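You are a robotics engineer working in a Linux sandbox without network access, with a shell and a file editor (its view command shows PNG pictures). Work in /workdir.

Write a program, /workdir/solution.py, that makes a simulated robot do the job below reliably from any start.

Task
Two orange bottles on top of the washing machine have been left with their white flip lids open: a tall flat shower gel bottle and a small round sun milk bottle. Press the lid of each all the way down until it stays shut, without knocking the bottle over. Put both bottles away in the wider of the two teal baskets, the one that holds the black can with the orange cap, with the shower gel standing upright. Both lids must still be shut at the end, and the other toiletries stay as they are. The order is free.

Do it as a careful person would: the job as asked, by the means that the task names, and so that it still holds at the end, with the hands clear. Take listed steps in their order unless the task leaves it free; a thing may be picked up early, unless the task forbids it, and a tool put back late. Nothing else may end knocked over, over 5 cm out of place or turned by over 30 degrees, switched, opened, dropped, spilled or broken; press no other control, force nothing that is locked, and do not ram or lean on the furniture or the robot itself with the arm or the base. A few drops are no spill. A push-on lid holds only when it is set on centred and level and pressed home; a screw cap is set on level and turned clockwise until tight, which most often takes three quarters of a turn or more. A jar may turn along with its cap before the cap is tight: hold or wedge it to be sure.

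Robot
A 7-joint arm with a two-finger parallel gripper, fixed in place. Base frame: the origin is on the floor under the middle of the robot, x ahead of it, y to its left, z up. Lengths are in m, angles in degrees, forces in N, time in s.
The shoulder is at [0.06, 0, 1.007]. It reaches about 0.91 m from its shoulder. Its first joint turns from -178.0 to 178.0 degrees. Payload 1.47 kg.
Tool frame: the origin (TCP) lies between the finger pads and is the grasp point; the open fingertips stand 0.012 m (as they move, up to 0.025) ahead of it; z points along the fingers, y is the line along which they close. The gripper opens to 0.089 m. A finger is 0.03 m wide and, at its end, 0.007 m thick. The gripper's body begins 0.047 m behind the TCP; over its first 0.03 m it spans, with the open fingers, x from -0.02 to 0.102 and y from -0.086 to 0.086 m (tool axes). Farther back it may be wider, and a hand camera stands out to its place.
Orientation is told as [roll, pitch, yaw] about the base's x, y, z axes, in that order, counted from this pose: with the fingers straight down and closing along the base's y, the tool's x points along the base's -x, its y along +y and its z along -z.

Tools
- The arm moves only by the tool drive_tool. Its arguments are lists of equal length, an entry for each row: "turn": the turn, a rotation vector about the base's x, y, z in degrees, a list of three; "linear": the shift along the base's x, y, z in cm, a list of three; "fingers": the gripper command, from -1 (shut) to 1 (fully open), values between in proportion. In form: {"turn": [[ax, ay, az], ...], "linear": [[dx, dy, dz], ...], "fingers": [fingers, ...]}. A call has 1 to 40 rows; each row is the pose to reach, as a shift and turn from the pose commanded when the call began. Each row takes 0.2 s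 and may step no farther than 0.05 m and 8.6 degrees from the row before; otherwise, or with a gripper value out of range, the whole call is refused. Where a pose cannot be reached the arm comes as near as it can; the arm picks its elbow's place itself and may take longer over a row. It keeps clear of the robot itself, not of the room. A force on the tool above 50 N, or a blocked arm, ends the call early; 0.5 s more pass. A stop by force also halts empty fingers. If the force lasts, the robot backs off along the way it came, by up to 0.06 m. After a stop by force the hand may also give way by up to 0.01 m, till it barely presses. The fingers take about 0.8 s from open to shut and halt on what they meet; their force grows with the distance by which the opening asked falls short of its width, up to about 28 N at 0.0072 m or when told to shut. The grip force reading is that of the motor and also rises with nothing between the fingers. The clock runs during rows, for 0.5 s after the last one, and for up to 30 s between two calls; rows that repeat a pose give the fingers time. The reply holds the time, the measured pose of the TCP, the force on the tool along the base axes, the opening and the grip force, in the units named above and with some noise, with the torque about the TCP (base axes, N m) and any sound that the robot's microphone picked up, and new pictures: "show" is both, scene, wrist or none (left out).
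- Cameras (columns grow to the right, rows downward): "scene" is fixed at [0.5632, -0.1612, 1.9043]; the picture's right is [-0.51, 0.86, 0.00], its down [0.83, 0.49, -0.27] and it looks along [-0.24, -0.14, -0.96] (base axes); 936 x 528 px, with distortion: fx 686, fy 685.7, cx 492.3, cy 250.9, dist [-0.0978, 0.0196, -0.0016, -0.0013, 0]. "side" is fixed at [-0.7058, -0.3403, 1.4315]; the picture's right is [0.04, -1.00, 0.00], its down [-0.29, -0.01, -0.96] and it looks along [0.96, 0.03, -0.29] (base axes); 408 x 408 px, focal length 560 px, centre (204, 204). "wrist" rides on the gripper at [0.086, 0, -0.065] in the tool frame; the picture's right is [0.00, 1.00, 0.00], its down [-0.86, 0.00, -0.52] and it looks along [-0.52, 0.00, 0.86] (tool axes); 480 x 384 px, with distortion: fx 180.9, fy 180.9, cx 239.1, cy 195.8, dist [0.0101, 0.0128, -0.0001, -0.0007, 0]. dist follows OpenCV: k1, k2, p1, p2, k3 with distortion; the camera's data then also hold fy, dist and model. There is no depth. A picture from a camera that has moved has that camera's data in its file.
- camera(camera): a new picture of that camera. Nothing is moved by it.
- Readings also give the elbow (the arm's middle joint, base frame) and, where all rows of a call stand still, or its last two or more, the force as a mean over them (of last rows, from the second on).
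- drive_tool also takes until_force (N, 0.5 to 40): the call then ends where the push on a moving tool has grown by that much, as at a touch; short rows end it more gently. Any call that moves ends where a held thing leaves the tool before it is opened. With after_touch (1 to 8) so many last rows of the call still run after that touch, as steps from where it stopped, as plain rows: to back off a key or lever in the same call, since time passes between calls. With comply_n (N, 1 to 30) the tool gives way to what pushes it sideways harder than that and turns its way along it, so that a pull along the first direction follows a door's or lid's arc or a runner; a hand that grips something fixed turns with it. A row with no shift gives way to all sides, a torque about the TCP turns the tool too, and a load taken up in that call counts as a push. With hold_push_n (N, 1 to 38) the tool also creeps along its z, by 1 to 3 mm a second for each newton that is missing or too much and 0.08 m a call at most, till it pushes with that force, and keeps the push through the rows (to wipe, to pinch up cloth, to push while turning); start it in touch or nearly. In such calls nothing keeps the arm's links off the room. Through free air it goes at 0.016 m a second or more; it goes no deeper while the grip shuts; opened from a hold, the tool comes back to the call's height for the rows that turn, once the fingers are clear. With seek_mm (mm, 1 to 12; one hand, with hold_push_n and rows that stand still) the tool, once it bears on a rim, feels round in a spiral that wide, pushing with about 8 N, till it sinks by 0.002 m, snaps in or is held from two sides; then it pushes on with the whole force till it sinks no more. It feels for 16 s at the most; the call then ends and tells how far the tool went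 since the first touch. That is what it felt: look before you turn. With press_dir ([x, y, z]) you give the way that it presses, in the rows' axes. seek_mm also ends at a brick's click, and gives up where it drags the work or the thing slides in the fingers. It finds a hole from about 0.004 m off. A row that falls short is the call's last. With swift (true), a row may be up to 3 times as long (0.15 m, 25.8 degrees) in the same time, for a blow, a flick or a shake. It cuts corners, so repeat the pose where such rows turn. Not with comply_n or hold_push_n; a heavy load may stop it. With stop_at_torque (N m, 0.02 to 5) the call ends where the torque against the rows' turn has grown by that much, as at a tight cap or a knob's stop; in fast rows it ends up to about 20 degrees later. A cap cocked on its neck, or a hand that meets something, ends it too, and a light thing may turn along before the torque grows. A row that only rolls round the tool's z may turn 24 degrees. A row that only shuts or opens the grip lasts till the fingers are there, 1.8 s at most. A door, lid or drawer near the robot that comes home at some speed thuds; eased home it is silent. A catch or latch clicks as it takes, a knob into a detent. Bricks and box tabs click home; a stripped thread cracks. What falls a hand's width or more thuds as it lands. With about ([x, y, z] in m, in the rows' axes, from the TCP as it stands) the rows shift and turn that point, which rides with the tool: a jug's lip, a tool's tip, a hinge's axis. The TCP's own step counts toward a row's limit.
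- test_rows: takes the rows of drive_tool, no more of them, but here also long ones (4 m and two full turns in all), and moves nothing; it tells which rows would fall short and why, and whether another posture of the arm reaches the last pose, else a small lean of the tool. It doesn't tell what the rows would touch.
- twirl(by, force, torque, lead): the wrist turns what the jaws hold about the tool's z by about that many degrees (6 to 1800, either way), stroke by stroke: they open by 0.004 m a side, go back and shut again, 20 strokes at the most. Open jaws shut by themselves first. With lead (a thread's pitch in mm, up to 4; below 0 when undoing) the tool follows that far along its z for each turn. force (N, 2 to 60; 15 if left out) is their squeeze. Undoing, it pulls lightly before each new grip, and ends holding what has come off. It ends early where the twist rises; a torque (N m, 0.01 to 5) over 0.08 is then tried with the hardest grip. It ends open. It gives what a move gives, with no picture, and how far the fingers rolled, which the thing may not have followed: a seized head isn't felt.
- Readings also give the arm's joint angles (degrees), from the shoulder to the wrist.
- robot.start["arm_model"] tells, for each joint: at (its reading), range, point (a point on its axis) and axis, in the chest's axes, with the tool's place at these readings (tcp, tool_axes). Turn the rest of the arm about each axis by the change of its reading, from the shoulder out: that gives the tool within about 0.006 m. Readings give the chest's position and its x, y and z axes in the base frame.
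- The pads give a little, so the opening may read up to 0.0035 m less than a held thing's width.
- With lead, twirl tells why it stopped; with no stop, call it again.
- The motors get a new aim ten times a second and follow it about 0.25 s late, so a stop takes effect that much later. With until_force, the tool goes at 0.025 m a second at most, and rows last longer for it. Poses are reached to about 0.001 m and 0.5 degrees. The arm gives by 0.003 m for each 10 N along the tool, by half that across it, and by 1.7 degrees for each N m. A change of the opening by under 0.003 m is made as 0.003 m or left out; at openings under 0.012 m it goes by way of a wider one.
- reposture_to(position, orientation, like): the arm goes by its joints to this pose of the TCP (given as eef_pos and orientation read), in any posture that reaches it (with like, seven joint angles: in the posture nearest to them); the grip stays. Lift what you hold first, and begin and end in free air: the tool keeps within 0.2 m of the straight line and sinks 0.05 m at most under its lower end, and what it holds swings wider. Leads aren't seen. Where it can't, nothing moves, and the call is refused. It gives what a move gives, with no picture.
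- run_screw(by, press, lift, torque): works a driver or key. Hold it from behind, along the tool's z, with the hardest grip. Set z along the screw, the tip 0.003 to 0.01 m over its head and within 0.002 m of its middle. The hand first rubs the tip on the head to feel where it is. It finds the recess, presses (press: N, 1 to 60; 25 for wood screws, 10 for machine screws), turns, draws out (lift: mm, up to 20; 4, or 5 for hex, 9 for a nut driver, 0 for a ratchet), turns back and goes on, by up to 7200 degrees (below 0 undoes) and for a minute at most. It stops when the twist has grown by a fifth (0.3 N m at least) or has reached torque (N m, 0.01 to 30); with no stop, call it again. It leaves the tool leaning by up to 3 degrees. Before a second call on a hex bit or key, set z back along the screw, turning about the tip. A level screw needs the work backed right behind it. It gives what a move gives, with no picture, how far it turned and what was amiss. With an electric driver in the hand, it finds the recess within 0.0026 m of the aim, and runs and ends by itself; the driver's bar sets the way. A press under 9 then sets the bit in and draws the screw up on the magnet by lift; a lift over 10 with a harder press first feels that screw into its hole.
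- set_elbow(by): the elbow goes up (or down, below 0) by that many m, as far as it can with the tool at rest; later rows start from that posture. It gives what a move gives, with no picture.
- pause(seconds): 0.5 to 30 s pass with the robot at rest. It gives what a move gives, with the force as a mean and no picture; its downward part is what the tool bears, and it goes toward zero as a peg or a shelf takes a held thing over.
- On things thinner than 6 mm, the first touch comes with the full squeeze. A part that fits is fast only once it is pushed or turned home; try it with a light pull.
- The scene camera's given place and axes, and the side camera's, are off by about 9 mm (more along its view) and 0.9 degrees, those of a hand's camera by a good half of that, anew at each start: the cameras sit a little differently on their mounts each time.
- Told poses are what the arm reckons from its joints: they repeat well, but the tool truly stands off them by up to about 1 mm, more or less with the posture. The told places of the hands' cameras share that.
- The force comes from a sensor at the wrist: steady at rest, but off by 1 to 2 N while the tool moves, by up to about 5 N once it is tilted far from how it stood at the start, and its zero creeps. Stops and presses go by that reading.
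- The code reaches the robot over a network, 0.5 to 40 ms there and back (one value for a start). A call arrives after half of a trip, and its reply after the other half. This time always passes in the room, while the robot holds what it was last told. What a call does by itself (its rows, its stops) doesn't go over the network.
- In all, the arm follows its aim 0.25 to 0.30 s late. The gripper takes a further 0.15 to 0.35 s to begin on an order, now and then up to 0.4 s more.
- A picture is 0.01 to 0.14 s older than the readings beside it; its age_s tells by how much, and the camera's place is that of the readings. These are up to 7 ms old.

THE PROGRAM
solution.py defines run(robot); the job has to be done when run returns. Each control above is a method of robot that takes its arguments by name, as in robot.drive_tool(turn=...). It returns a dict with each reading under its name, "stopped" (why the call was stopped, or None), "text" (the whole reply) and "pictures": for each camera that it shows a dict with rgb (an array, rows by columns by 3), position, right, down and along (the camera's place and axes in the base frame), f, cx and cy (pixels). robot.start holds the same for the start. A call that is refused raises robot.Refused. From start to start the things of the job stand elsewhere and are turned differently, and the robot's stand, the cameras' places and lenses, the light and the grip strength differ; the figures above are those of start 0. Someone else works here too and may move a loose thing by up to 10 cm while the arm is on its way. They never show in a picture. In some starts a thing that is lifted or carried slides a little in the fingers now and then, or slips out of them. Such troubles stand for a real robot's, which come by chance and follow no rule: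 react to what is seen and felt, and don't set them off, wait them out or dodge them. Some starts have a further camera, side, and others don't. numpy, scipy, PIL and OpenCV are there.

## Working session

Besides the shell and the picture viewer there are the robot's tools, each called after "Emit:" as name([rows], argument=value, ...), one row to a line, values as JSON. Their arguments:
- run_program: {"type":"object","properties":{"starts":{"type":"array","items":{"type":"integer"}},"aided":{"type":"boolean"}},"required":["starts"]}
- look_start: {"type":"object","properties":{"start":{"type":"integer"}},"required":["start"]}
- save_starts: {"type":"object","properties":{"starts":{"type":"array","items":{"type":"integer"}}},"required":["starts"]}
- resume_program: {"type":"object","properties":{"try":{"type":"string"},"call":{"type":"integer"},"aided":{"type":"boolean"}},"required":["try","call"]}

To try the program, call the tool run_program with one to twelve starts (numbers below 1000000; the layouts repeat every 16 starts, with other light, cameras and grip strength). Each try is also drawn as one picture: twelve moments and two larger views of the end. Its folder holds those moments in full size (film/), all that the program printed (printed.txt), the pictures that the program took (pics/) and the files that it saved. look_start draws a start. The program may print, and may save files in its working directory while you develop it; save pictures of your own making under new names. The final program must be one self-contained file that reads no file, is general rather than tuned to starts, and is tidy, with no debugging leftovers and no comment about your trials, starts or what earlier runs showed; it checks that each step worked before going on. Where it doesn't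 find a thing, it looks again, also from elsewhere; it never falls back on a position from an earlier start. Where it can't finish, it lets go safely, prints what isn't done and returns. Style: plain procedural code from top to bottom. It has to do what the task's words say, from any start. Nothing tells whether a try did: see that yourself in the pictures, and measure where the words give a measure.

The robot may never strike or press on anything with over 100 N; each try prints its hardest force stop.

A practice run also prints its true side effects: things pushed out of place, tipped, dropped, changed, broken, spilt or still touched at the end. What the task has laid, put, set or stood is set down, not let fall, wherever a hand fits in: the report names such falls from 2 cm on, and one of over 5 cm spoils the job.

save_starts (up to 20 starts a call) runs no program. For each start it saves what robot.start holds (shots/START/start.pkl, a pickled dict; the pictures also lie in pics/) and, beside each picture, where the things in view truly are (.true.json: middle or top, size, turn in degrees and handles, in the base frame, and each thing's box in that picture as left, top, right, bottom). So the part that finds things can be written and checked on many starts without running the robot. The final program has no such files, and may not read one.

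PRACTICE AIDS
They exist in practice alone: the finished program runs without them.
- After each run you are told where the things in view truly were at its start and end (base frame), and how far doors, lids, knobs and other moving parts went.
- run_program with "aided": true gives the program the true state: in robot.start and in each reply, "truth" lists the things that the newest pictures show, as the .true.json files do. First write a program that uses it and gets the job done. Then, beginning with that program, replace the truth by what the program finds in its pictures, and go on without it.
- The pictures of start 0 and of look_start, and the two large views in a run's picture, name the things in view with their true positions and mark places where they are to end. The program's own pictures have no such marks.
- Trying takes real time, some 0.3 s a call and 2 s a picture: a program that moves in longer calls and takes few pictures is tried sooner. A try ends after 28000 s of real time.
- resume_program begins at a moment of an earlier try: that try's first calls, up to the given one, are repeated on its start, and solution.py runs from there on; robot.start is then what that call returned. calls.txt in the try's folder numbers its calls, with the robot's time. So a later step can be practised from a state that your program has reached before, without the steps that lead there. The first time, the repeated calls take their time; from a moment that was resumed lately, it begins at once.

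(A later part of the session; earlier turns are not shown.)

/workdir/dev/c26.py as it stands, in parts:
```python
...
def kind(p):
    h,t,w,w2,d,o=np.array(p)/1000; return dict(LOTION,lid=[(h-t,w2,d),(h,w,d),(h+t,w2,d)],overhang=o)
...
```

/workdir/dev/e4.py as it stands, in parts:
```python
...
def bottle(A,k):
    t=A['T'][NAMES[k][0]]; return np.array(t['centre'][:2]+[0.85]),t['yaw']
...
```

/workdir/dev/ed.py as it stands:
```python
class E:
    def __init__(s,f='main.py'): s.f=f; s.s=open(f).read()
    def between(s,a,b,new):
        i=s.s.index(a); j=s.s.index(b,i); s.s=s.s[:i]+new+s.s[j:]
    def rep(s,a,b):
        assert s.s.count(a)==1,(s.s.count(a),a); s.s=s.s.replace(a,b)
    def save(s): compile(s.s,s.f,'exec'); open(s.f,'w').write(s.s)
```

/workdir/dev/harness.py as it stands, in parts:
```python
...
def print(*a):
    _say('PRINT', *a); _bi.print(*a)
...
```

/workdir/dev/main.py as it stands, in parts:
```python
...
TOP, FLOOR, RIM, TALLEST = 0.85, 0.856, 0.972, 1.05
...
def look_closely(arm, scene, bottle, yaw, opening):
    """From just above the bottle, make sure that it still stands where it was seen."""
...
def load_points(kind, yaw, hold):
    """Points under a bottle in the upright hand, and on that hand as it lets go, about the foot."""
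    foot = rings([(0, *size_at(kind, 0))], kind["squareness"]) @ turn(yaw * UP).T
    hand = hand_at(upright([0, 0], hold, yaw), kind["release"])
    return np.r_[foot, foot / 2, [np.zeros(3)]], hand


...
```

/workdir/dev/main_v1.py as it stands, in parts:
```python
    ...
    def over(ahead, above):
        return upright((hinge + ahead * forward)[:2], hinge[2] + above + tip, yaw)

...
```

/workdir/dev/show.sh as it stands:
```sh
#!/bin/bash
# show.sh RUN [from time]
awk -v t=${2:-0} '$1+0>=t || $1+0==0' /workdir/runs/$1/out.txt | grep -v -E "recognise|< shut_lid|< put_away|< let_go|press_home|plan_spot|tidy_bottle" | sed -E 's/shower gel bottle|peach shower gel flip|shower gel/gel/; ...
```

Emit:
run_program(starts=[22,113,28,32,33,34,35,36], aided=true)

```text
start 22: the program ran to its end; ended at 321 s after 221 calls; force stops 0; side effects: none; picture: runs/019_start22/film.png
truly, at the start (base frame, m): peach shower gel flip lid middle [0.34, -0.397, 1.024], turned to 100.0 degrees (shut 0.0, open 150.0); travel sun milk flip lid middle [0.334, -0.468, 0.944], turned to 100.0 degrees (shut 0.0, open 150.0); shower gel bottle middle [0.359, -0.4, 0.931], turned 83.0 degrees; big teal basket top [0.52, -0.165, 0.856], turned -176.0 degrees; travel bottle middle [0.333, -0.488, 0.891], turned -4.0 degrees; rose body lotion pump middle [0.357, -0.31, 1.037], slid to -0.0 (shut 0.0, open 0.012); mascara cap middle [0.43, -0.144, 0.949], turned -177.0 degrees; mascara cap middle [0.449, -0.211, 0.949], turned -175.0 degrees; cedar shower gel flip lid middle [0.548, -0.241, 1.025], turned to -0.0 degrees (shut 0.0, open 150.0); clay mask tube middle [0.472, -0.132, 0.918], turned 180.0 degrees; mascara tube middle [0.43, -0.144, 0.896],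 turned -177.0 degrees; toner bottle cap middle [0.608, -0.117, 0.975], turned 121.0 degrees; hair wax jar lid middle [0.494, -0.186, 0.899], turned 117.0 degrees; mascara tube middle [0.449, -0.211, 0.896], turned -175.0 degrees; lotion bottle middle [0.363, -0.312, 0.929], turned -110.0 degrees; storage basket middle [0.52, -0.165, 0.912], turned -176.0 degrees
truly, at the end (base frame, m): peach shower gel flip lid middle [0.548, -0.13, 1.025], turned to -0.0 degrees (shut 0.0, open 150.0); travel sun milk flip lid middle [0.459, -0.092, 0.945], turned to -0.0 degrees (shut 0.0, open 150.0); shower gel bottle middle [0.547, -0.13, 0.937], turned 36.0 degrees; big teal basket top [0.52, -0.165, 0.856], turned -176.0 degrees; travel bottle middle [0.459, -0.091, 0.897], turned 0.0 degrees; cedar shower gel flip lid middle [0.548, -0.241, 1.025], turned to -0.0 degrees (shut 0.0, open 150.0); toner bottle cap middle [0.608, -0.117, 0.975], turned 121.0 degrees; deodorant can cap middle [0.616, -0.238, 0.992], turned 160.0 degrees; mascara cap middle [0.43, -0.144, 0.949], turned -177.0 degrees; mascara cap middle [0.449, -0.211, 0.949], turned -175.0 degrees; toothpaste tube middle [0.561, -0.192, 0.931], turned -170.0 degrees; shower gel bottle middle [0.548, -0.242, 0.937], turned -179.0 degrees; toner bottle middle [0.608, -0.117, 0.919], turned 121.0 degrees; clay mask tube middle [0.472, -0.132, 0.918], turned 180.0 degrees; storage basket middle [0.52, -0.165, 0.912], turned -176.0 degrees; hair wax jar lid middle [0.494, -0.186, 0.899], turned 117.0 degrees
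truly, parts that move: peach shower gel flip lid turns from 0 (shut) to 150 (open) degrees: 100 at the start, -0 to 100.6 on the way, -0 at the end; travel sun milk flip lid turns from 0 (shut) to 150 (open) degrees: 100 at the start, -0 to 100.2 on the way, -0 at the end; rose body lotion pump slides from 0 (shut) to 12 (open) mm: -0 at the start, -0 to -0 on the way, -0 at the end; cedar shower gel flip lid turns from 0 (shut) to 150 (open) degrees: -0 at the start, -0 to -0 on the way, -0 at the end; cedar shower gel flip lid turns from 0 (shut) to 150 (open) degrees: -0 at the start, -0 to -0 on the way, -0 at the end; cedar shower gel flip lid turns from 0 (shut) to 150 (open) degrees: -0 at the start, -0 to -0 on the way, -0 at the end; volume conditioner flip lid turns from 0 (shut) to 150 (open) degrees: -0 at the start, -0 to -0 on the way, -0 at the end; washer start button slides from 0 (shut) to 3 (open) mm: -0 at the start, -0 to -0 on the way, -0 at the end
Trouble with the sun milk: it no longer stands where it was seen.
The shower gel stands in the wide basket with its lid shut.
The sun milk stands in the wide basket with its lid shut.

start 113: the program ran to its end; ended at 332 s after 215 calls; force stops 0; side effects: none; picture: runs/019_start113/film.png
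truly, at the start (base frame, m): peach shower gel flip lid middle [0.469, -0.478, 1.024], turned to 100.0 degrees (shut 0.0, open 150.0); travel sun milk flip lid middle [0.38, -0.567, 0.944], turned to 100.0 degrees (shut 0.0, open 150.0); shower gel bottle middle [0.45, -0.476, 0.931], turned -96.0 degrees; big teal basket top [0.613, -0.225, 0.856], turned -176.0 degrees; travel bottle middle [0.36, -0.566, 0.891], turned -93.0 degrees; rose body lotion pump middle [0.45, -0.37, 1.037], slid to -0.0 (shut 0.0, open 0.012); mascara cap middle [0.523, -0.204, 0.949], turned -177.0 degrees; mascara cap middle [0.542, -0.271, 0.949], turned -175.0 degrees
truly, at the end (base frame, m): peach shower gel flip lid middle [0.632, -0.183, 1.025], turned to -0.0 degrees (shut 0.0, open 150.0); travel sun milk flip lid middle [0.548, -0.157, 0.945], turned to -0.0 degrees (shut 0.0, open 150.0); shower gel bottle middle [0.632, -0.183, 0.937], turned -126.0 degrees; big teal basket top [0.613, -0.225, 0.856], turned -176.0 degrees; travel bottle middle [0.549, -0.157, 0.897], turned -18.0 degrees; cedar shower gel flip lid middle [0.641, -0.301, 1.025], turned to -0.0 degrees (shut 0.0, open 150.0); toner bottle cap middle [0.701, -0.177, 0.975], turned 121.0 degrees; deodorant can cap middle [0.709, -0.298, 0.992], turned 160.0 degrees; mascara cap middle [0.523, -0.204, 0.949], turned -177.0 degrees; mascara cap middle [0.542, -0.271, 0.949], turned -175.0 degrees; toothpaste tube middle [0.654, -0.252, 0.931], turned -170.0 degrees; shower gel bottle middle [0.641, -0.302, 0.937], turned -179.0 degrees; clay mask tube middle [0.565, -0.192, 0.918], turned 180.0 degrees; toner bottle middle [0.701, -0.177, 0.919], turned 121.0 degrees; storage basket middle [0.613, -0.225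, 0.912], turned -176.0 degrees; hair wax jar lid middle [0.587, -0.246, 0.899], turned 117.0 degrees
truly, parts that move: peach shower gel flip lid turns from 0 (shut) to 150 (open) degrees: 100 at the start, -0 to 101.3 on the way, -0 at the end; travel sun milk flip lid turns from 0 (shut) to 150 (open) degrees: 100 at the start, 0 to 100.1 on the way, -0 at the end; rose body lotion pump slides from 0 (shut) to 12 (open) mm: -0 at the start, -0 to -0 on the way, -0 at the end; cedar shower gel flip lid turns from 0 (shut) to 150 (open) degrees: -0 at the start, -0 to -0 on the way, -0 at the end; extra rinse button slides from 0 (shut) to 3 (open) mm: -0 at the start, -0 to -0 on the way, -0 at the end; washer start button slides from 0 (shut) to 3 (open) mm: -0 at the start, -0 to -0 on the way, -0 at the end; washer power button slides from 0 (shut) to 3 (open) mm: -0 at the start, -0 to -0 on the way, -0 at the end; volume conditioner flip lid turns from 0 (shut) to 150 (open) degrees: -0 at the start, -0 to -0 on the way, -0 at the end
The shower gel stands in the wide basket with its lid shut.
The sun milk stands in the wide basket with its lid shut.

start 28: the program ran to its end; ended at 290 s after 200 calls; force stops 0; side effects: none; picture: runs/019_start28/film.png
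truly, at the start (base frame, m): peach shower gel flip lid middle [0.409, -0.332, 1.024], turned to 100.0 degrees (shut 0.0, open 150.0); travel sun milk flip lid middle [0.393, -0.402, 0.944], turned to 100.0 degrees (shut 0.0, open 150.0); shower gel bottle middle [0.39, -0.332, 0.931], turned -90.0 degrees; big teal basket top [0.57, -0.077, 0.856], turned -176.0 degrees; travel bottle middle [0.379, -0.416, 0.891], turned -44.0 degrees; mascara cap middle [0.48, -0.056, 0.949], turned -177.0 degrees; rose body lotion pump middle [0.407, -0.222, 1.037], slid to -0.0 (shut 0.0, open 0.012); mascara cap middle [0.499, -0.123, 0.949], turned -175.0 degrees; clay mask tube middle [0.522, -0.044, 0.918], turned 180.0 degrees; mascara tube middle [0.48, -0.056, 0.896], turned -177.0 degrees; cedar shower gel flip lid middle [0.598, -0.153, 1.025], turned to -0.0 degrees (shut 0.0, open 150.0); toner bottle cap middle [0.658, -0.029, 0.975], turned 121.0 degrees; mascara tube middle [0.499, -0.123, 0.896], turned -175.0 degrees; hair wax jar lid middle [0.544, -0.098, 0.899], turned 117.0 degrees; storage basket middle [0.57, -0.077, 0.912], turned -176.0 degrees; lotion bottle middle [0.413, -0.224, 0.929], turned -110.0 degrees
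truly, at the end (base frame, m): peach shower gel flip lid middle [0.592, -0.028, 1.025], turned to -0.0 degrees (shut 0.0, open 150.0); travel sun milk flip lid middle [0.503, -0.011, 0.945], turned to -0.0 degrees (shut 0.0, open 150.0); shower gel bottle middle [0.592, -0.029, 0.937], turned -143.0 degrees; big teal basket top [0.57, -0.077, 0.856], turned -176.0 degrees; travel bottle middle [0.503, -0.01, 0.897], turned 0.0 degrees; cedar shower gel flip lid middle [0.598, -0.153, 1.025], turned to -0.0 degrees (shut 0.0, open 150.0); toner bottle cap middle [0.658, -0.029, 0.975], turned 121.0 degrees; deodorant can cap middle [0.666, -0.15, 0.992], turned 160.0 degrees; mascara cap middle [0.48, -0.056, 0.949], turned -177.0 degrees; mascara cap middle [0.499, -0.123, 0.949], turned -175.0 degrees; toothpaste tube middle [0.611, -0.104, 0.931], turned -170.0 degrees; toner bottle middle [0.658, -0.029, 0.919], turned 121.0 degrees; clay mask tube middle [0.522, -0.044, 0.918], turned 180.0 degrees; shower gel bottle middle [0.598, -0.154, 0.937], turned -179.0 degrees; storage basket middle [0.57, -0.077, 0.912], turned -176.0 degrees; hair wax jar lid middle [0.544, -0.098, 0.899], turned 117.0 degrees
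truly, parts that move: peach shower gel flip lid turns from 0 (shut) to 150 (open) degrees: 100 at the start, -0 to 100 on the way, -0 at the end; travel sun milk flip lid turns from 0 (shut) to 150 (open) degrees: 100 at the start, -0 to 100.1 on the way, -0 at the end; rose body lotion pump slides from 0 (shut) to 12 (open) mm: -0 at the start, -0 to -0 on the way, -0 at the end; cedar shower gel flip lid turns from 0 (shut) to 150 (open) degrees: -0 at the start, -0 to -0 on the way, -0 at the end; cedar shower gel flip lid turns from 0 (shut) to 150 (open) degrees: -0 at the start, -0 to -0 on the way, -0 at the end; cedar shower gel flip lid turns from 0 (shut) to 150 (open) degrees: -0 at the start, -0 to -0 on the way, -0 at the end; volume conditioner flip lid turns from 0 (shut) to 150 (open) degrees: -0 at the start, -0 to -0 on the way, -0 at the end; programme dial turns from 0 (shut) to 315 (open) degrees: 0 at the start, 0 to 0 on the way, 0 at the end
The shower gel stands in the wide basket with its lid shut.
The sun milk stands in the wide basket with its lid shut.

start 32: the program ran to its end; ended at 367 s after 228 calls; force stops 0; side effects: none; picture: runs/019_start32/film.png
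truly, at the start (base frame, m): peach shower gel flip lid middle [0.388, -0.472, 1.024], turned to 100.0 degrees (shut 0.0, open 150.0); travel sun milk flip lid middle [0.315, -0.549, 0.944], turned to 100.0 degrees (shut 0.0, open 150.0); shower gel bottle middle [0.401, -0.457, 0.931], turned 139.0 degrees; travel bottle middle [0.318, -0.53, 0.891], turned 171.0 degrees; rose body lotion pump middle [0.438, -0.37, 1.037], slid to -0.0 (shut 0.0, open 0.012)
truly, at the end (base frame, m): peach shower gel flip lid middle [0.624, -0.176, 1.025], turned to -0.0 degrees (shut 0.0, open 150.0); travel sun milk flip lid middle [0.536, -0.151, 0.945], turned to -0.0 degrees (shut 0.0, open 150.0); shower gel bottle middle [0.624, -0.176, 0.937], turned -140.0 degrees; big teal basket top [0.601, -0.225, 0.856], turned -176.0 degrees; travel bottle middle [0.536, -0.152, 0.897], turned -173.0 degrees; cedar shower gel flip lid middle [0.629, -0.301, 1.025], turned to -0.0 degrees (shut 0.0, open 150.0); toner bottle cap middle [0.689, -0.177, 0.975], turned 121.0 degrees; deodorant can cap middle [0.697, -0.298, 0.992], turned 160.0 degrees; mascara cap middle [0.511, -0.204, 0.949], turned -177.0 degrees; mascara cap middle [0.53, -0.271, 0.949], turned -175.0 degrees; toothpaste tube middle [0.642, -0.252, 0.931], turned -170.0 degrees; toner bottle middle [0.689, -0.177, 0.919], turned 121.0 degrees; clay mask tube middle [0.553, -0.192, 0.918], turned 180.0 degrees; shower gel bottle middle [0.629, -0.302, 0.937], turned -179.0 degrees; storage basket middle [0.601, -0.225, 0.912], turned -176.0 degrees; hair wax jar lid middle [0.575, -0.246, 0.899], turned 117.0 degrees
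truly, parts that move: peach shower gel flip lid turns from 0 (shut) to 150 (open) degrees: 100 at the start, -0 to 100.1 on the way, -0 at the end; travel sun milk flip lid turns from 0 (shut) to 150 (open) degrees: 100 at the start, -0 to 100 on the way, -0 at the end; rose body lotion pump slides from 0 (shut) to 12 (open) mm: -0 at the start, -0 to -0 on the way, -0 at the end; cedar shower gel flip lid turns from 0 (shut) to 150 (open) degrees: -0 at the start, -0 to -0 on the way, -0 at the end; cedar shower gel flip lid turns from 0 (shut) to 150 (open) degrees: -0 at the start, -0 to -0 on the way, -0 at the end; cedar shower gel flip lid turns from 0 (shut) to 150 (open) degrees: -0 at the start, -0 to -0 on the way, -0 at the end; volume conditioner flip lid turns from 0 (shut) to 150 (open) degrees: -0 at the start, -0 to -0 on the way, -0 at the end; washer start button slides from 0 (shut) to 3 (open) mm: -0 at the start, -0 to -0 on the way, -0 at the end
The shower gel stands in the wide basket with its lid shut.
The sun milk stands in the wide basket with its lid shut.

start 33: the program ran to its end; ended at 304 s after 196 calls; force stops 0; side effects: none; picture: runs/019_start33/film.png
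truly, at the start (base frame, m): peach shower gel flip lid middle [0.469, -0.478, 1.024], turned to 100.0 degrees (shut 0.0, open 150.0); travel sun milk flip lid middle [0.379, -0.567, 0.944], turned to 100.0 degrees (shut 0.0, open 150.0); shower gel bottle middle [0.45, -0.476, 0.931], turned -97.0 degrees; big teal basket top [0.613, -0.225, 0.856], turned -176.0 degrees; travel bottle middle [0.36, -0.566, 0.891], turned -93.0 degrees; rose body lotion pump middle [0.45, -0.37, 1.037], slid to -0.0 (shut 0.0, open 0.012); lotion bottle middle [0.456, -0.372, 0.929], turned -110.0 degrees; mascara cap middle [0.542, -0.271, 0.949], turned -175.0 degrees; mascara cap middle [0.523, -0.204, 0.949], turned -177.0 degrees; programme dial middle [0.319, -0.365, 0.78], turned to 0.0 degrees (shut 0.0, open 315.0)
truly, at the end (base frame, m): peach shower gel flip lid middle [0.637, -0.184, 1.025], turned to -0.0 degrees (shut 0.0, open 150.0); travel sun milk flip lid middle [0.555, -0.152, 0.945], turned to -0.0 degrees (shut 0.0, open 150.0); shower gel bottle middle [0.637, -0.184, 0.937], turned -138.0 degrees; big teal basket top [0.613, -0.225, 0.856], turned -176.0 degrees; travel bottle middle [0.555, -0.151, 0.897], turned -21.0 degrees; cedar shower gel flip lid middle [0.641, -0.301, 1.025], turned to -0.0 degrees (shut 0.0, open 150.0); toner bottle cap middle [0.701, -0.177, 0.975], turned 121.0 degrees; deodorant can cap middle [0.709, -0.298, 0.992], turned 160.0 degrees; mascara cap middle [0.523, -0.204, 0.949], turned -177.0 degrees; mascara cap middle [0.542, -0.271, 0.949], turned -175.0 degrees; toothpaste tube middle [0.653, -0.252, 0.931], turned -170.0 degrees; shower gel bottle middle [0.641, -0.302, 0.937], turned -179.0 degrees; toner bottle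 middle [0.701, -0.177, 0.919], turned 121.0 degrees; clay mask tube middle [0.565, -0.192, 0.918], turned 180.0 degrees; storage basket middle [0.613, -0.225, 0.912], turned -176.0 degrees; hair wax jar lid middle [0.587, -0.246, 0.899], turned 117.0 degrees
truly, parts that move: peach shower gel flip lid turns from 0 (shut) to 150 (open) degrees: 100 at the start, -0 to 100.5 on the way, -0 at the end; travel sun milk flip lid turns from 0 (shut) to 150 (open) degrees: 100 at the start, -0 to 100.1 on the way, -0 at the end; rose body lotion pump slides from 0 (shut) to 12 (open) mm: -0 at the start, -0 to -0 on the way, -0 at the end; programme dial turns from 0 (shut) to 315 (open) degrees: 0 at the start, 0 to 0 on the way, 0 at the end; cedar shower gel flip lid turns from 0 (shut) to 150 (open) degrees: -0 at the start, -0 to -0 on the way, -0 at the end; cedar shower gel flip lid turns from 0 (shut) to 150 (open) degrees: -0 at the start, -0 to -0 on the way, -0 at the end; cedar shower gel flip lid turns from 0 (shut) to 150 (open) degrees: -0 at the start, -0 to -0 on the way, -0 at the end; volume conditioner flip lid turns from 0 (shut) to 150 (open) degrees: -0 at the start, -0 to -0 on the way, -0 at the end
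The shower gel stands in the wide basket with its lid shut.
The sun milk stands in the wide basket with its lid shut.

start 34: the program ran to its end; ended at 315 s after 213 calls; force stops 0; side effects: none; picture: runs/019_start34/film.png
truly, at the start (base frame, m): peach shower gel flip lid middle [0.34, -0.407, 1.024], turned to 100.0 degrees (shut 0.0, open 150.0); travel sun milk flip lid middle [0.333, -0.515, 0.944], turned to 100.0 degrees (shut 0.0, open 150.0); shower gel bottle middle [0.36, -0.405, 0.931], turned 97.0 degrees; big teal basket top [0.586, -0.125, 0.856], turned -176.0 degrees; travel bottle middle [0.32, -0.5, 0.891], turned -139.0 degrees; rose body lotion pump middle [0.423, -0.27, 1.037], slid to -0.0 (shut 0.0, open 0.012); lotion bottle middle [0.429, -0.272, 0.929], turned -110.0 degrees; mascara cap middle [0.515, -0.171, 0.949], turned -175.0 degrees; mascara cap middle [0.496, -0.104, 0.949], turned -177.0 degrees; cedar shower gel flip lid middle [0.614, -0.201, 1.025], turned to -0.0 degrees (shut 0.0, open 150.0); face scrub tube middle [0.541, -0.212, 0.918], turned -176.0 degrees; mascara tube middle [0.515, -0.171, 0.896], turned -175.0 degrees; mascara tube middle [0.496, -0.104, 0.896], turned -177.0 degrees; clay mask tube middle [0.538, -0.092, 0.918], turned 180.0 degrees; hair wax jar lid middle [0.56, -0.146, 0.899], turned 117.0 degrees; toner bottle cap middle [0.593, -0.403, 0.975], turned 162.0 degrees
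truly, at the end (base frame, m): peach shower gel flip lid middle [0.613, -0.098, 1.025], turned to -0.0 degrees (shut 0.0, open 150.0); travel sun milk flip lid middle [0.518, -0.049, 0.945], turned to -0.0 degrees (shut 0.0, open 150.0); shower gel bottle middle [0.613, -0.098, 0.937], turned 71.0 degrees; big teal basket top [0.586, -0.125, 0.856], turned -176.0 degrees; travel bottle middle [0.518, -0.05, 0.897], turned -144.0 degrees; cedar shower gel flip lid middle [0.614, -0.201, 1.025], turned to -0.0 degrees (shut 0.0, open 150.0); toner bottle cap middle [0.674, -0.077, 0.975], turned 121.0 degrees; deodorant can cap middle [0.682, -0.198, 0.992], turned 160.0 degrees; mascara cap middle [0.496, -0.104, 0.949], turned -177.0 degrees; mascara cap middle [0.515, -0.171, 0.949], turned -175.0 degrees; toothpaste tube middle [0.626, -0.152, 0.931], turned -170.0 degrees; shower gel bottle middle [0.614, -0.202, 0.937], turned -179.0 degrees; toner bottle middle [0.674, -0.077, 0.919], turned 121.0 degrees; clay mask tube middle [0.538, -0.092, 0.918], turned 180.0 degrees; storage basket middle [0.586, -0.125, 0.912], turned -176.0 degrees; hair wax jar lid middle [0.56, -0.146, 0.899], turned 117.0 degrees
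truly, parts that move: peach shower gel flip lid turns from 0 (shut) to 150 (open) degrees: 100 at the start, -0 to 100.3 on the way, -0 at the end; travel sun milk flip lid turns from 0 (shut) to 150 (open) degrees: 100 at the start, -0 to 100 on the way, -0 at the end; rose body lotion pump slides from 0 (shut) to 12 (open) mm: -0 at the start, -0 to -0 on the way, -0 at the end; cedar shower gel flip lid turns from 0 (shut) to 150 (open) degrees: -0 at the start, -0 to -0 on the way, -0 at the end; cedar shower gel flip lid turns from 0 (shut) to 150 (open) degrees: -0 at the start, -0 to -0 on the way, -0 at the end; cedar shower gel flip lid turns from 0 (shut) to 150 (open) degrees: -0 at the start, -0 to -0 on the way, -0 at the end; volume conditioner flip lid turns from 0 (shut) to 150 (open) degrees: -0 at the start, -0 to -0 on the way, -0 at the end; washer power button slides from 0 (shut) to 3 (open) mm: -0 at the start, -0 to -0 on the way, -0 at the end
The shower gel stands in the wide basket with its lid shut.
The sun milk stands in the wide basket with its lid shut.

start 35: the program ran to its end; ended at 439 s after 295 calls; force stops 0; side effects: none; picture: runs/019_start35/film.png
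truly, at the start (base frame, m): peach shower gel flip lid middle [0.336, -0.439, 1.024], turned to 100.0 degrees (shut 0.0, open 150.0); travel sun milk flip lid middle [0.317, -0.503, 0.944], turned to 100.0 degrees (shut 0.0, open 150.0); shower gel bottle middle [0.356, -0.44, 0.931], turned 87.0 degrees; big teal basket top [0.52, -0.166, 0.856], turned -176.0 degrees; travel bottle middle [0.323, -0.522, 0.891], turned 17.0 degrees; rose body lotion pump middle [0.357, -0.311, 1.037], slid to -0.0 (shut 0.0, open 0.012); mascara cap middle [0.449, -0.212, 0.949], turned -175.0 degrees; mascara cap middle [0.43, -0.145, 0.949], turned -177.0 degrees; cedar shower gel flip lid middle [0.548, -0.242, 1.025], turned to -0.0 degrees (shut 0.0, open 150.0); lotion bottle middle [0.363, -0.313, 0.929], turned -110.0 degrees; face scrub tube middle [0.475, -0.252, 0.918], turned -176.0 degrees; mascara tube middle [0.449, -0.212, 0.896], turned -175.0 degrees; mascara tube middle [0.43, -0.145, 0.896], turned -177.0 degrees; clay mask tube middle [0.472, -0.133, 0.918], turned 180.0 degrees; hair wax jar lid middle [0.494, -0.187, 0.899], turned 117.0 degrees; shower gel bottle middle [0.548, -0.243, 0.937], turned -179.0 degrees
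truly, at the end (base frame, m): peach shower gel flip lid middle [0.54, -0.118, 1.025], turned to -0.0 degrees (shut 0.0, open 150.0); travel sun milk flip lid middle [0.459, -0.101, 0.945], turned to -0.0 degrees (shut 0.0, open 150.0); shower gel bottle middle [0.54, -0.118, 0.937], turned 57.0 degrees; big teal basket top [0.52, -0.166, 0.856], turned -176.0 degrees; travel bottle middle [0.458, -0.101, 0.897], turned 36.0 degrees; cedar shower gel flip lid middle [0.548, -0.242, 1.025], turned to -0.0 degrees (shut 0.0, open 150.0); toner bottle cap middle [0.608, -0.118, 0.975], turned 121.0 degrees; deodorant can cap middle [0.616, -0.239, 0.992], turned 160.0 degrees; mascara cap middle [0.43, -0.145, 0.949], turned -177.0 degrees; mascara cap middle [0.449, -0.212, 0.949], turned -175.0 degrees; toothpaste tube middle [0.561, -0.193, 0.931], turned -170.0 degrees; toner bottle middle [0.608, -0.118, 0.919], turned 121.0 degrees; clay mask tube middle [0.472, -0.133, 0.918], turned 180.0 degrees; shower gel bottle middle [0.548, -0.243, 0.937], turned -179.0 degrees; storage basket middle [0.52, -0.166, 0.912], turned -176.0 degrees; hair wax jar lid middle [0.494, -0.187, 0.899], turned 117.0 degrees
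truly, parts that move: peach shower gel flip lid turns from 0 (shut) to 150 (open) degrees: 100 at the start, -0 to 100.3 on the way, -0 at the end; travel sun milk flip lid turns from 0 (shut) to 150 (open) degrees: 100 at the start, -0 to 100 on the way, -0 at the end; rose body lotion pump slides from 0 (shut) to 12 (open) mm: -0 at the start, -0 to -0 on the way, -0 at the end; cedar shower gel flip lid turns from 0 (shut) to 150 (open) degrees: -0 at the start, -0 to -0 on the way, -0 at the end; cedar shower gel flip lid turns from 0 (shut) to 150 (open) degrees: -0 at the start, -0 to -0 on the way, -0 at the end; cedar shower gel flip lid turns from 0 (shut) to 150 (open) degrees: -0 at the start, -0 to -0 on the way, -0 at the end; volume conditioner flip lid turns from 0 (shut) to 150 (open) degrees: -0 at the start, -0 to -0 on the way, -0 at the end; programme dial turns from 0 (shut) to 315 (open) degrees: 0 at the start, 0 to 0 on the way, 0 at the end
Trouble with the shower gel: it slipped out of the fingers.
Trouble with the shower gel: it slid too far in the fingers.
Trouble with the sun milk: it no longer stands where it was seen.
The shower gel stands in the wide basket with its lid shut.
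The sun milk stands in the wide basket with its lid shut.

start 36: the program ran to its end; ended at 354 s after 227 calls; force stops 0; side effects: none; picture: runs/019_start36/film.png
truly, at the start (base frame, m): peach shower gel flip lid middle [0.395, -0.363, 1.024], turned to 100.0 degrees (shut 0.0, open 150.0); travel sun milk flip lid middle [0.356, -0.52, 0.944], turned to 100.0 degrees (shut 0.0, open 150.0); shower gel bottle middle [0.376, -0.361, 0.931], turned -97.0 degrees; big teal basket top [0.616, -0.175, 0.856], turned -176.0 degrees; travel bottle middle [0.373, -0.51, 0.891], turned 121.0 degrees; rose body lotion pump middle [0.453, -0.32, 1.037], slid to -0.0 (shut 0.0, open 0.012)
truly, at the end (base frame, m): peach shower gel flip lid middle [0.636, -0.136, 1.025], turned to -0.0 degrees (shut 0.0, open 150.0); travel sun milk flip lid middle [0.548, -0.102, 0.945], turned to -0.0 degrees (shut 0.0, open 150.0); shower gel bottle middle [0.636, -0.135, 0.937], turned -23.0 degrees; big teal basket top [0.616, -0.175, 0.856], turned -176.0 degrees; travel bottle middle [0.548, -0.103, 0.897], turned 174.0 degrees; cedar shower gel flip lid middle [0.644, -0.251, 1.025], turned to -0.0 degrees (shut 0.0, open 150.0); toner bottle cap middle [0.704, -0.127, 0.975], turned 121.0 degrees; deodorant can cap middle [0.712, -0.248, 0.992], turned 160.0 degrees; mascara cap middle [0.526, -0.154, 0.949], turned -177.0 degrees; mascara cap middle [0.545, -0.221, 0.949], turned -175.0 degrees; toothpaste tube middle [0.657, -0.202, 0.931], turned -170.0 degrees; shower gel bottle middle [0.644, -0.252, 0.937], turned -179.0 degrees; toner bottle middle [0.704, -0.127, 0.919], turned 121.0 degrees; clay mask tube middle [0.568, -0.142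, 0.918], turned 180.0 degrees; storage basket middle [0.616, -0.175, 0.912], turned -176.0 degrees; hair wax jar lid middle [0.59, -0.196, 0.899], turned 117.0 degrees
truly, parts that move: peach shower gel flip lid turns from 0 (shut) to 150 (open) degrees: 100 at the start, -0 to 100.1 on the way, -0 at the end; travel sun milk flip lid turns from 0 (shut) to 150 (open) degrees: 100 at the start, -0 to 100.1 on the way, -0 at the end; rose body lotion pump slides from 0 (shut) to 12 (open) mm: -0 at the start, -0 to -0 on the way, -0 at the end; cedar shower gel flip lid turns from 0 (shut) to 150 (open) degrees: -0 at the start, -0 to -0 on the way, -0 at the end; programme dial turns from 0 (shut) to 315 (open) degrees: 0 at the start, 0 to 0 on the way, 0 at the end; washer power button slides from 0 (shut) to 3 (open) mm: -0 at the start, -0 to -0 on the way, -0 at the end; extra rinse button slides from 0 (shut) to 3 (open) mm: -0 at the start, -0 to -0 on the way, -0 at the end; cedar shower gel flip lid turns from 0 (shut) to 150 (open) degrees: -0 at the start, -0 to -0 on the way, -0 at the end
The shower gel stands in the wide basket with its lid shut.
The sun milk stands in the wide basket with its lid shut.
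```

```bash
cd /workdir/dev; for s in 22 35; do echo == $s; ./show.sh 019_start$s 0 | grep -v -E "TRUTH lid|feel_lid| way |heard: click|spout|set_down|slide" | grep -B3 -A2 -E "Trouble" | cut -c1-180; done; awk 'length>100{print FNR": "$0}' main.py; python - <<'EOF'
import ast,re
s=open('main.py').read(); t=ast.parse(s)
names=[n.name for n in t.body if isinstance(n,ast.FunctionDef)]+[x.id for n in t.body if isinstance(n,ast.Assign) for tt in n.targets for x in ast.walk(tt) if isinstance(x,ast.Name)]
print('unused:',[n for n in names if len(re.findall(r'\b'+n+r'\b',s))<2])
for f in t.body:
    if isinstance(f,ast.FunctionDef):
        st={x.id for x in ast.walk(f) if isinstance(x,ast.Name) and isinstance(x.ctx,ast.Store)}|{a.arg for a in f.args.args}
        ld={x.id for x in ast.walk(f) if isinstance(x,ast.Name) and isinstance(x.ctx,ast.Load)}
        if st-ld-{'_'}: print(f.name,st-ld-{'_'})
EOF
```

```text
== 22
 275.7 TRUTH moved milk [0.46, -0.091, 1.049] -> [0.46, -0.091, 0.922] 0.0 1
 277.6 TRUTH moved milk [0.46, -0.091, 0.922] -> [0.459, -0.091, 0.897] 0.0 0
 281.7 close <milk [ 0.4574 -0.0897] yaw 360 lid 0 tip 0 z 0.856 like 0.59 ERR [-1.6 1.3] yaw 0 tilt 0> off [-2.6 2.3]
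 281.7 PRINT Trouble with the milk: it no longer stands where it was seen.
 297.3 < find_bottle <milk [ 0.4587 -0.0918] yaw 360 lid 0 tip 0 z 0.856 like 0.83 ERR [-0.3 -0.8] yaw 0 tilt 0> 
 301.7 close <milk [ 0.4596 -0.0915] yaw 360 lid 0 tip 0 z 0.856 like 0.76 ERR [ 0.6 -0.5] yaw 0 tilt 0> off [0.9 0.3]
== 35
 128.1 took 0.0322 0.0335
 130.1 TRUTH moved gel [0.356, -0.44, 0.931] -> [0.366, -0.424, 0.931] 86.0 0
 130.1 call drive_tool stopped in row 8: the held thing left the tool; the commande [] [0.3726, -0.405, 1.0907] [0.1, 0.3, 0.7] 0.0
 130.1 PRINT Trouble with the gel: it slipped out of the fingers.
 146.0 < find_bottle <gel [ 0.3665 -0.4237] yaw 85 lid 0 tip 0 z 0.85 like 0.91 ERR [0.5 0.3] yaw -1 tilt 0> 
 179.5 took 0.0322 0.0335
 182.1 TRUTH moved gel [0.366, -0.424, 0.931] -> [0.38, -0.401, 1.077] 82.0 3
 182.1 PRINT Trouble with the gel: it slid too far in the fingers.
 183.4 TRUTH moved gel [0.38, -0.401, 1.077] -> [0.381, -0.401, 1.104] 82.0 3
 185.6 TRUTH moved gel [0.381, -0.401, 1.104] -> [0.368, -0.428, 0.953] 85.0 3
--
 385.7 TRUTH moved milk [0.457, -0.099, 1.029] -> [0.459, -0.1, 0.914] 35.0 4
 387.3 TRUTH moved milk [0.459, -0.1, 0.914] -> [0.458, -0.099, 0.898] 35.0 3
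 396.9 close <milk [ 0.4584 -0.1006] yaw 40 lid 0 tip 0 z 0.856 like 0.84 ERR [0.4 0.4] yaw 4 tilt 0> off [ 2.4 -8.6]
 396.9 PRINT Trouble with the milk: it no longer stands where it was seen.
 414.1 < find_bottle <milk [ 0.4575 -0.1002] yaw 40 lid 0 tip 0 z 0.856 like 0.86 ERR [-0.5 0.8] yaw 4 tilt 0> 
 438.1 < still_stands True 
38:            pinch=0.044, release=0.046, holds=(0.139, 0.151, 0.163), handles=(0.05, 0.09, 0.12, 0.155))
570:         poses, retries = poses[len(part) if arrived else np.argmin(misses):], retries - (not arrived)
688:     """Find both baskets by the scene camera, or by a sweep of the wrist camera, and then closely."""
870:     """Bring the lid to half shut while bearing down a little, which keeps the bottle on its foot."""
997:         needed = np.array([np.concatenate(load_points(other, yaw, other["holds"][0])) + [x, y, FLOOR]
1023:     """Poses from start to end that stay low, over the top, and beside things rather than over them."""
1108:     grasp[:2] += look_closely(arm, scene, bottle, grasp[5], kind["release"] + 0.004)["xy"] - bottle["xy"]
1112:     # A tall bottle can slide far enough to catch on things, so it is looked at before it passes over.
1136:     """Whether a bottle stands so that its lid can be swung and pressed, and that it can be taken."""
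1350:     # One bottle may be in the other's way, so what is left is tried again, at last with less margin.
unused: ['run']
```

```bash
cd /workdir/dev; cat > e56.py <<'EOF'
from ed import E
e=E()
e.rep('''release=0.046, holds=(0.139, 0.151, 0.163), handles=(0.05, 0.09, 0.12, 0.155))''','''release=0.046, holds=(0.139, 0.151, 0.163),
           handles=(0.05, 0.09, 0.12, 0.155))''')
e.rep('''        poses, retries = poses[len(part) if arrived else np.argmin(misses):], retries - (not arrived)
''','''        poses = poses[len(part) if arrived else np.argmin(misses):]
        retries -= not arrived
''')
e.rep('Find both baskets by the scene camera, or by a sweep of the wrist camera, and then closely.','Find both baskets by the scene camera or a sweep of the wrist camera, and then closely.')
e.rep('Bring the lid to half shut while bearing down a little, which keeps the bottle on its foot.','Bring the lid to half shut, bearing down a little to keep the bottle on its foot.')
e.rep('''        needed = np.array([np.concatenate(load_points(other, yaw, other["holds"][0])) + [x, y, FLOOR]''','''        needed = np.array([np.vstack(load_points(other, yaw, other["holds"][0])) + [x, y, FLOOR]''')
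e.rep('Poses from start to end that stay low, over the top, and beside things rather than over them.','Poses from start to end that stay low, over the top, and rather beside things than above.')
e.rep('''    grasp[:2] += look_closely(arm, scene, bottle, grasp[5], kind["release"] + 0.004)["xy"] - bottle["xy"]
''','''    seen = look_closely(arm, scene, bottle, grasp[5], kind["release"] + 0.004)
    grasp[:2] += seen["xy"] - bottle["xy"]
''')
e.rep('# A tall bottle can slide far enough to catch on things, so it is looked at before it passes over.','# A tall bottle can slide far enough to catch on things, so it is looked at before it crosses.')
e.rep('Whether a bottle stands so that its lid can be swung and pressed, and that it can be taken.','Whether a bottle stands so that its lid can be swung and pressed, and it can be taken.')
e.rep('# One bottle may be in the other\'s way, so what is left is tried again, at last with less margin.','# One bottle may be in the other\'s way, so what is left is tried again, then with less margin.')
e.save()
EOF
python e56.py; awk 'length>100{print FNR": "$0}' main.py; cp main.py ../solution.py; cp main.py main_v5.py; grep -n -E "open\(|truth|pickle|import " ../solution.py
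```

```text
5:from functools import lru_cache
7:import cv2
8:import numpy as np
9:from scipy import ndimage
10:from scipy.spatial.transform import Rotation
```

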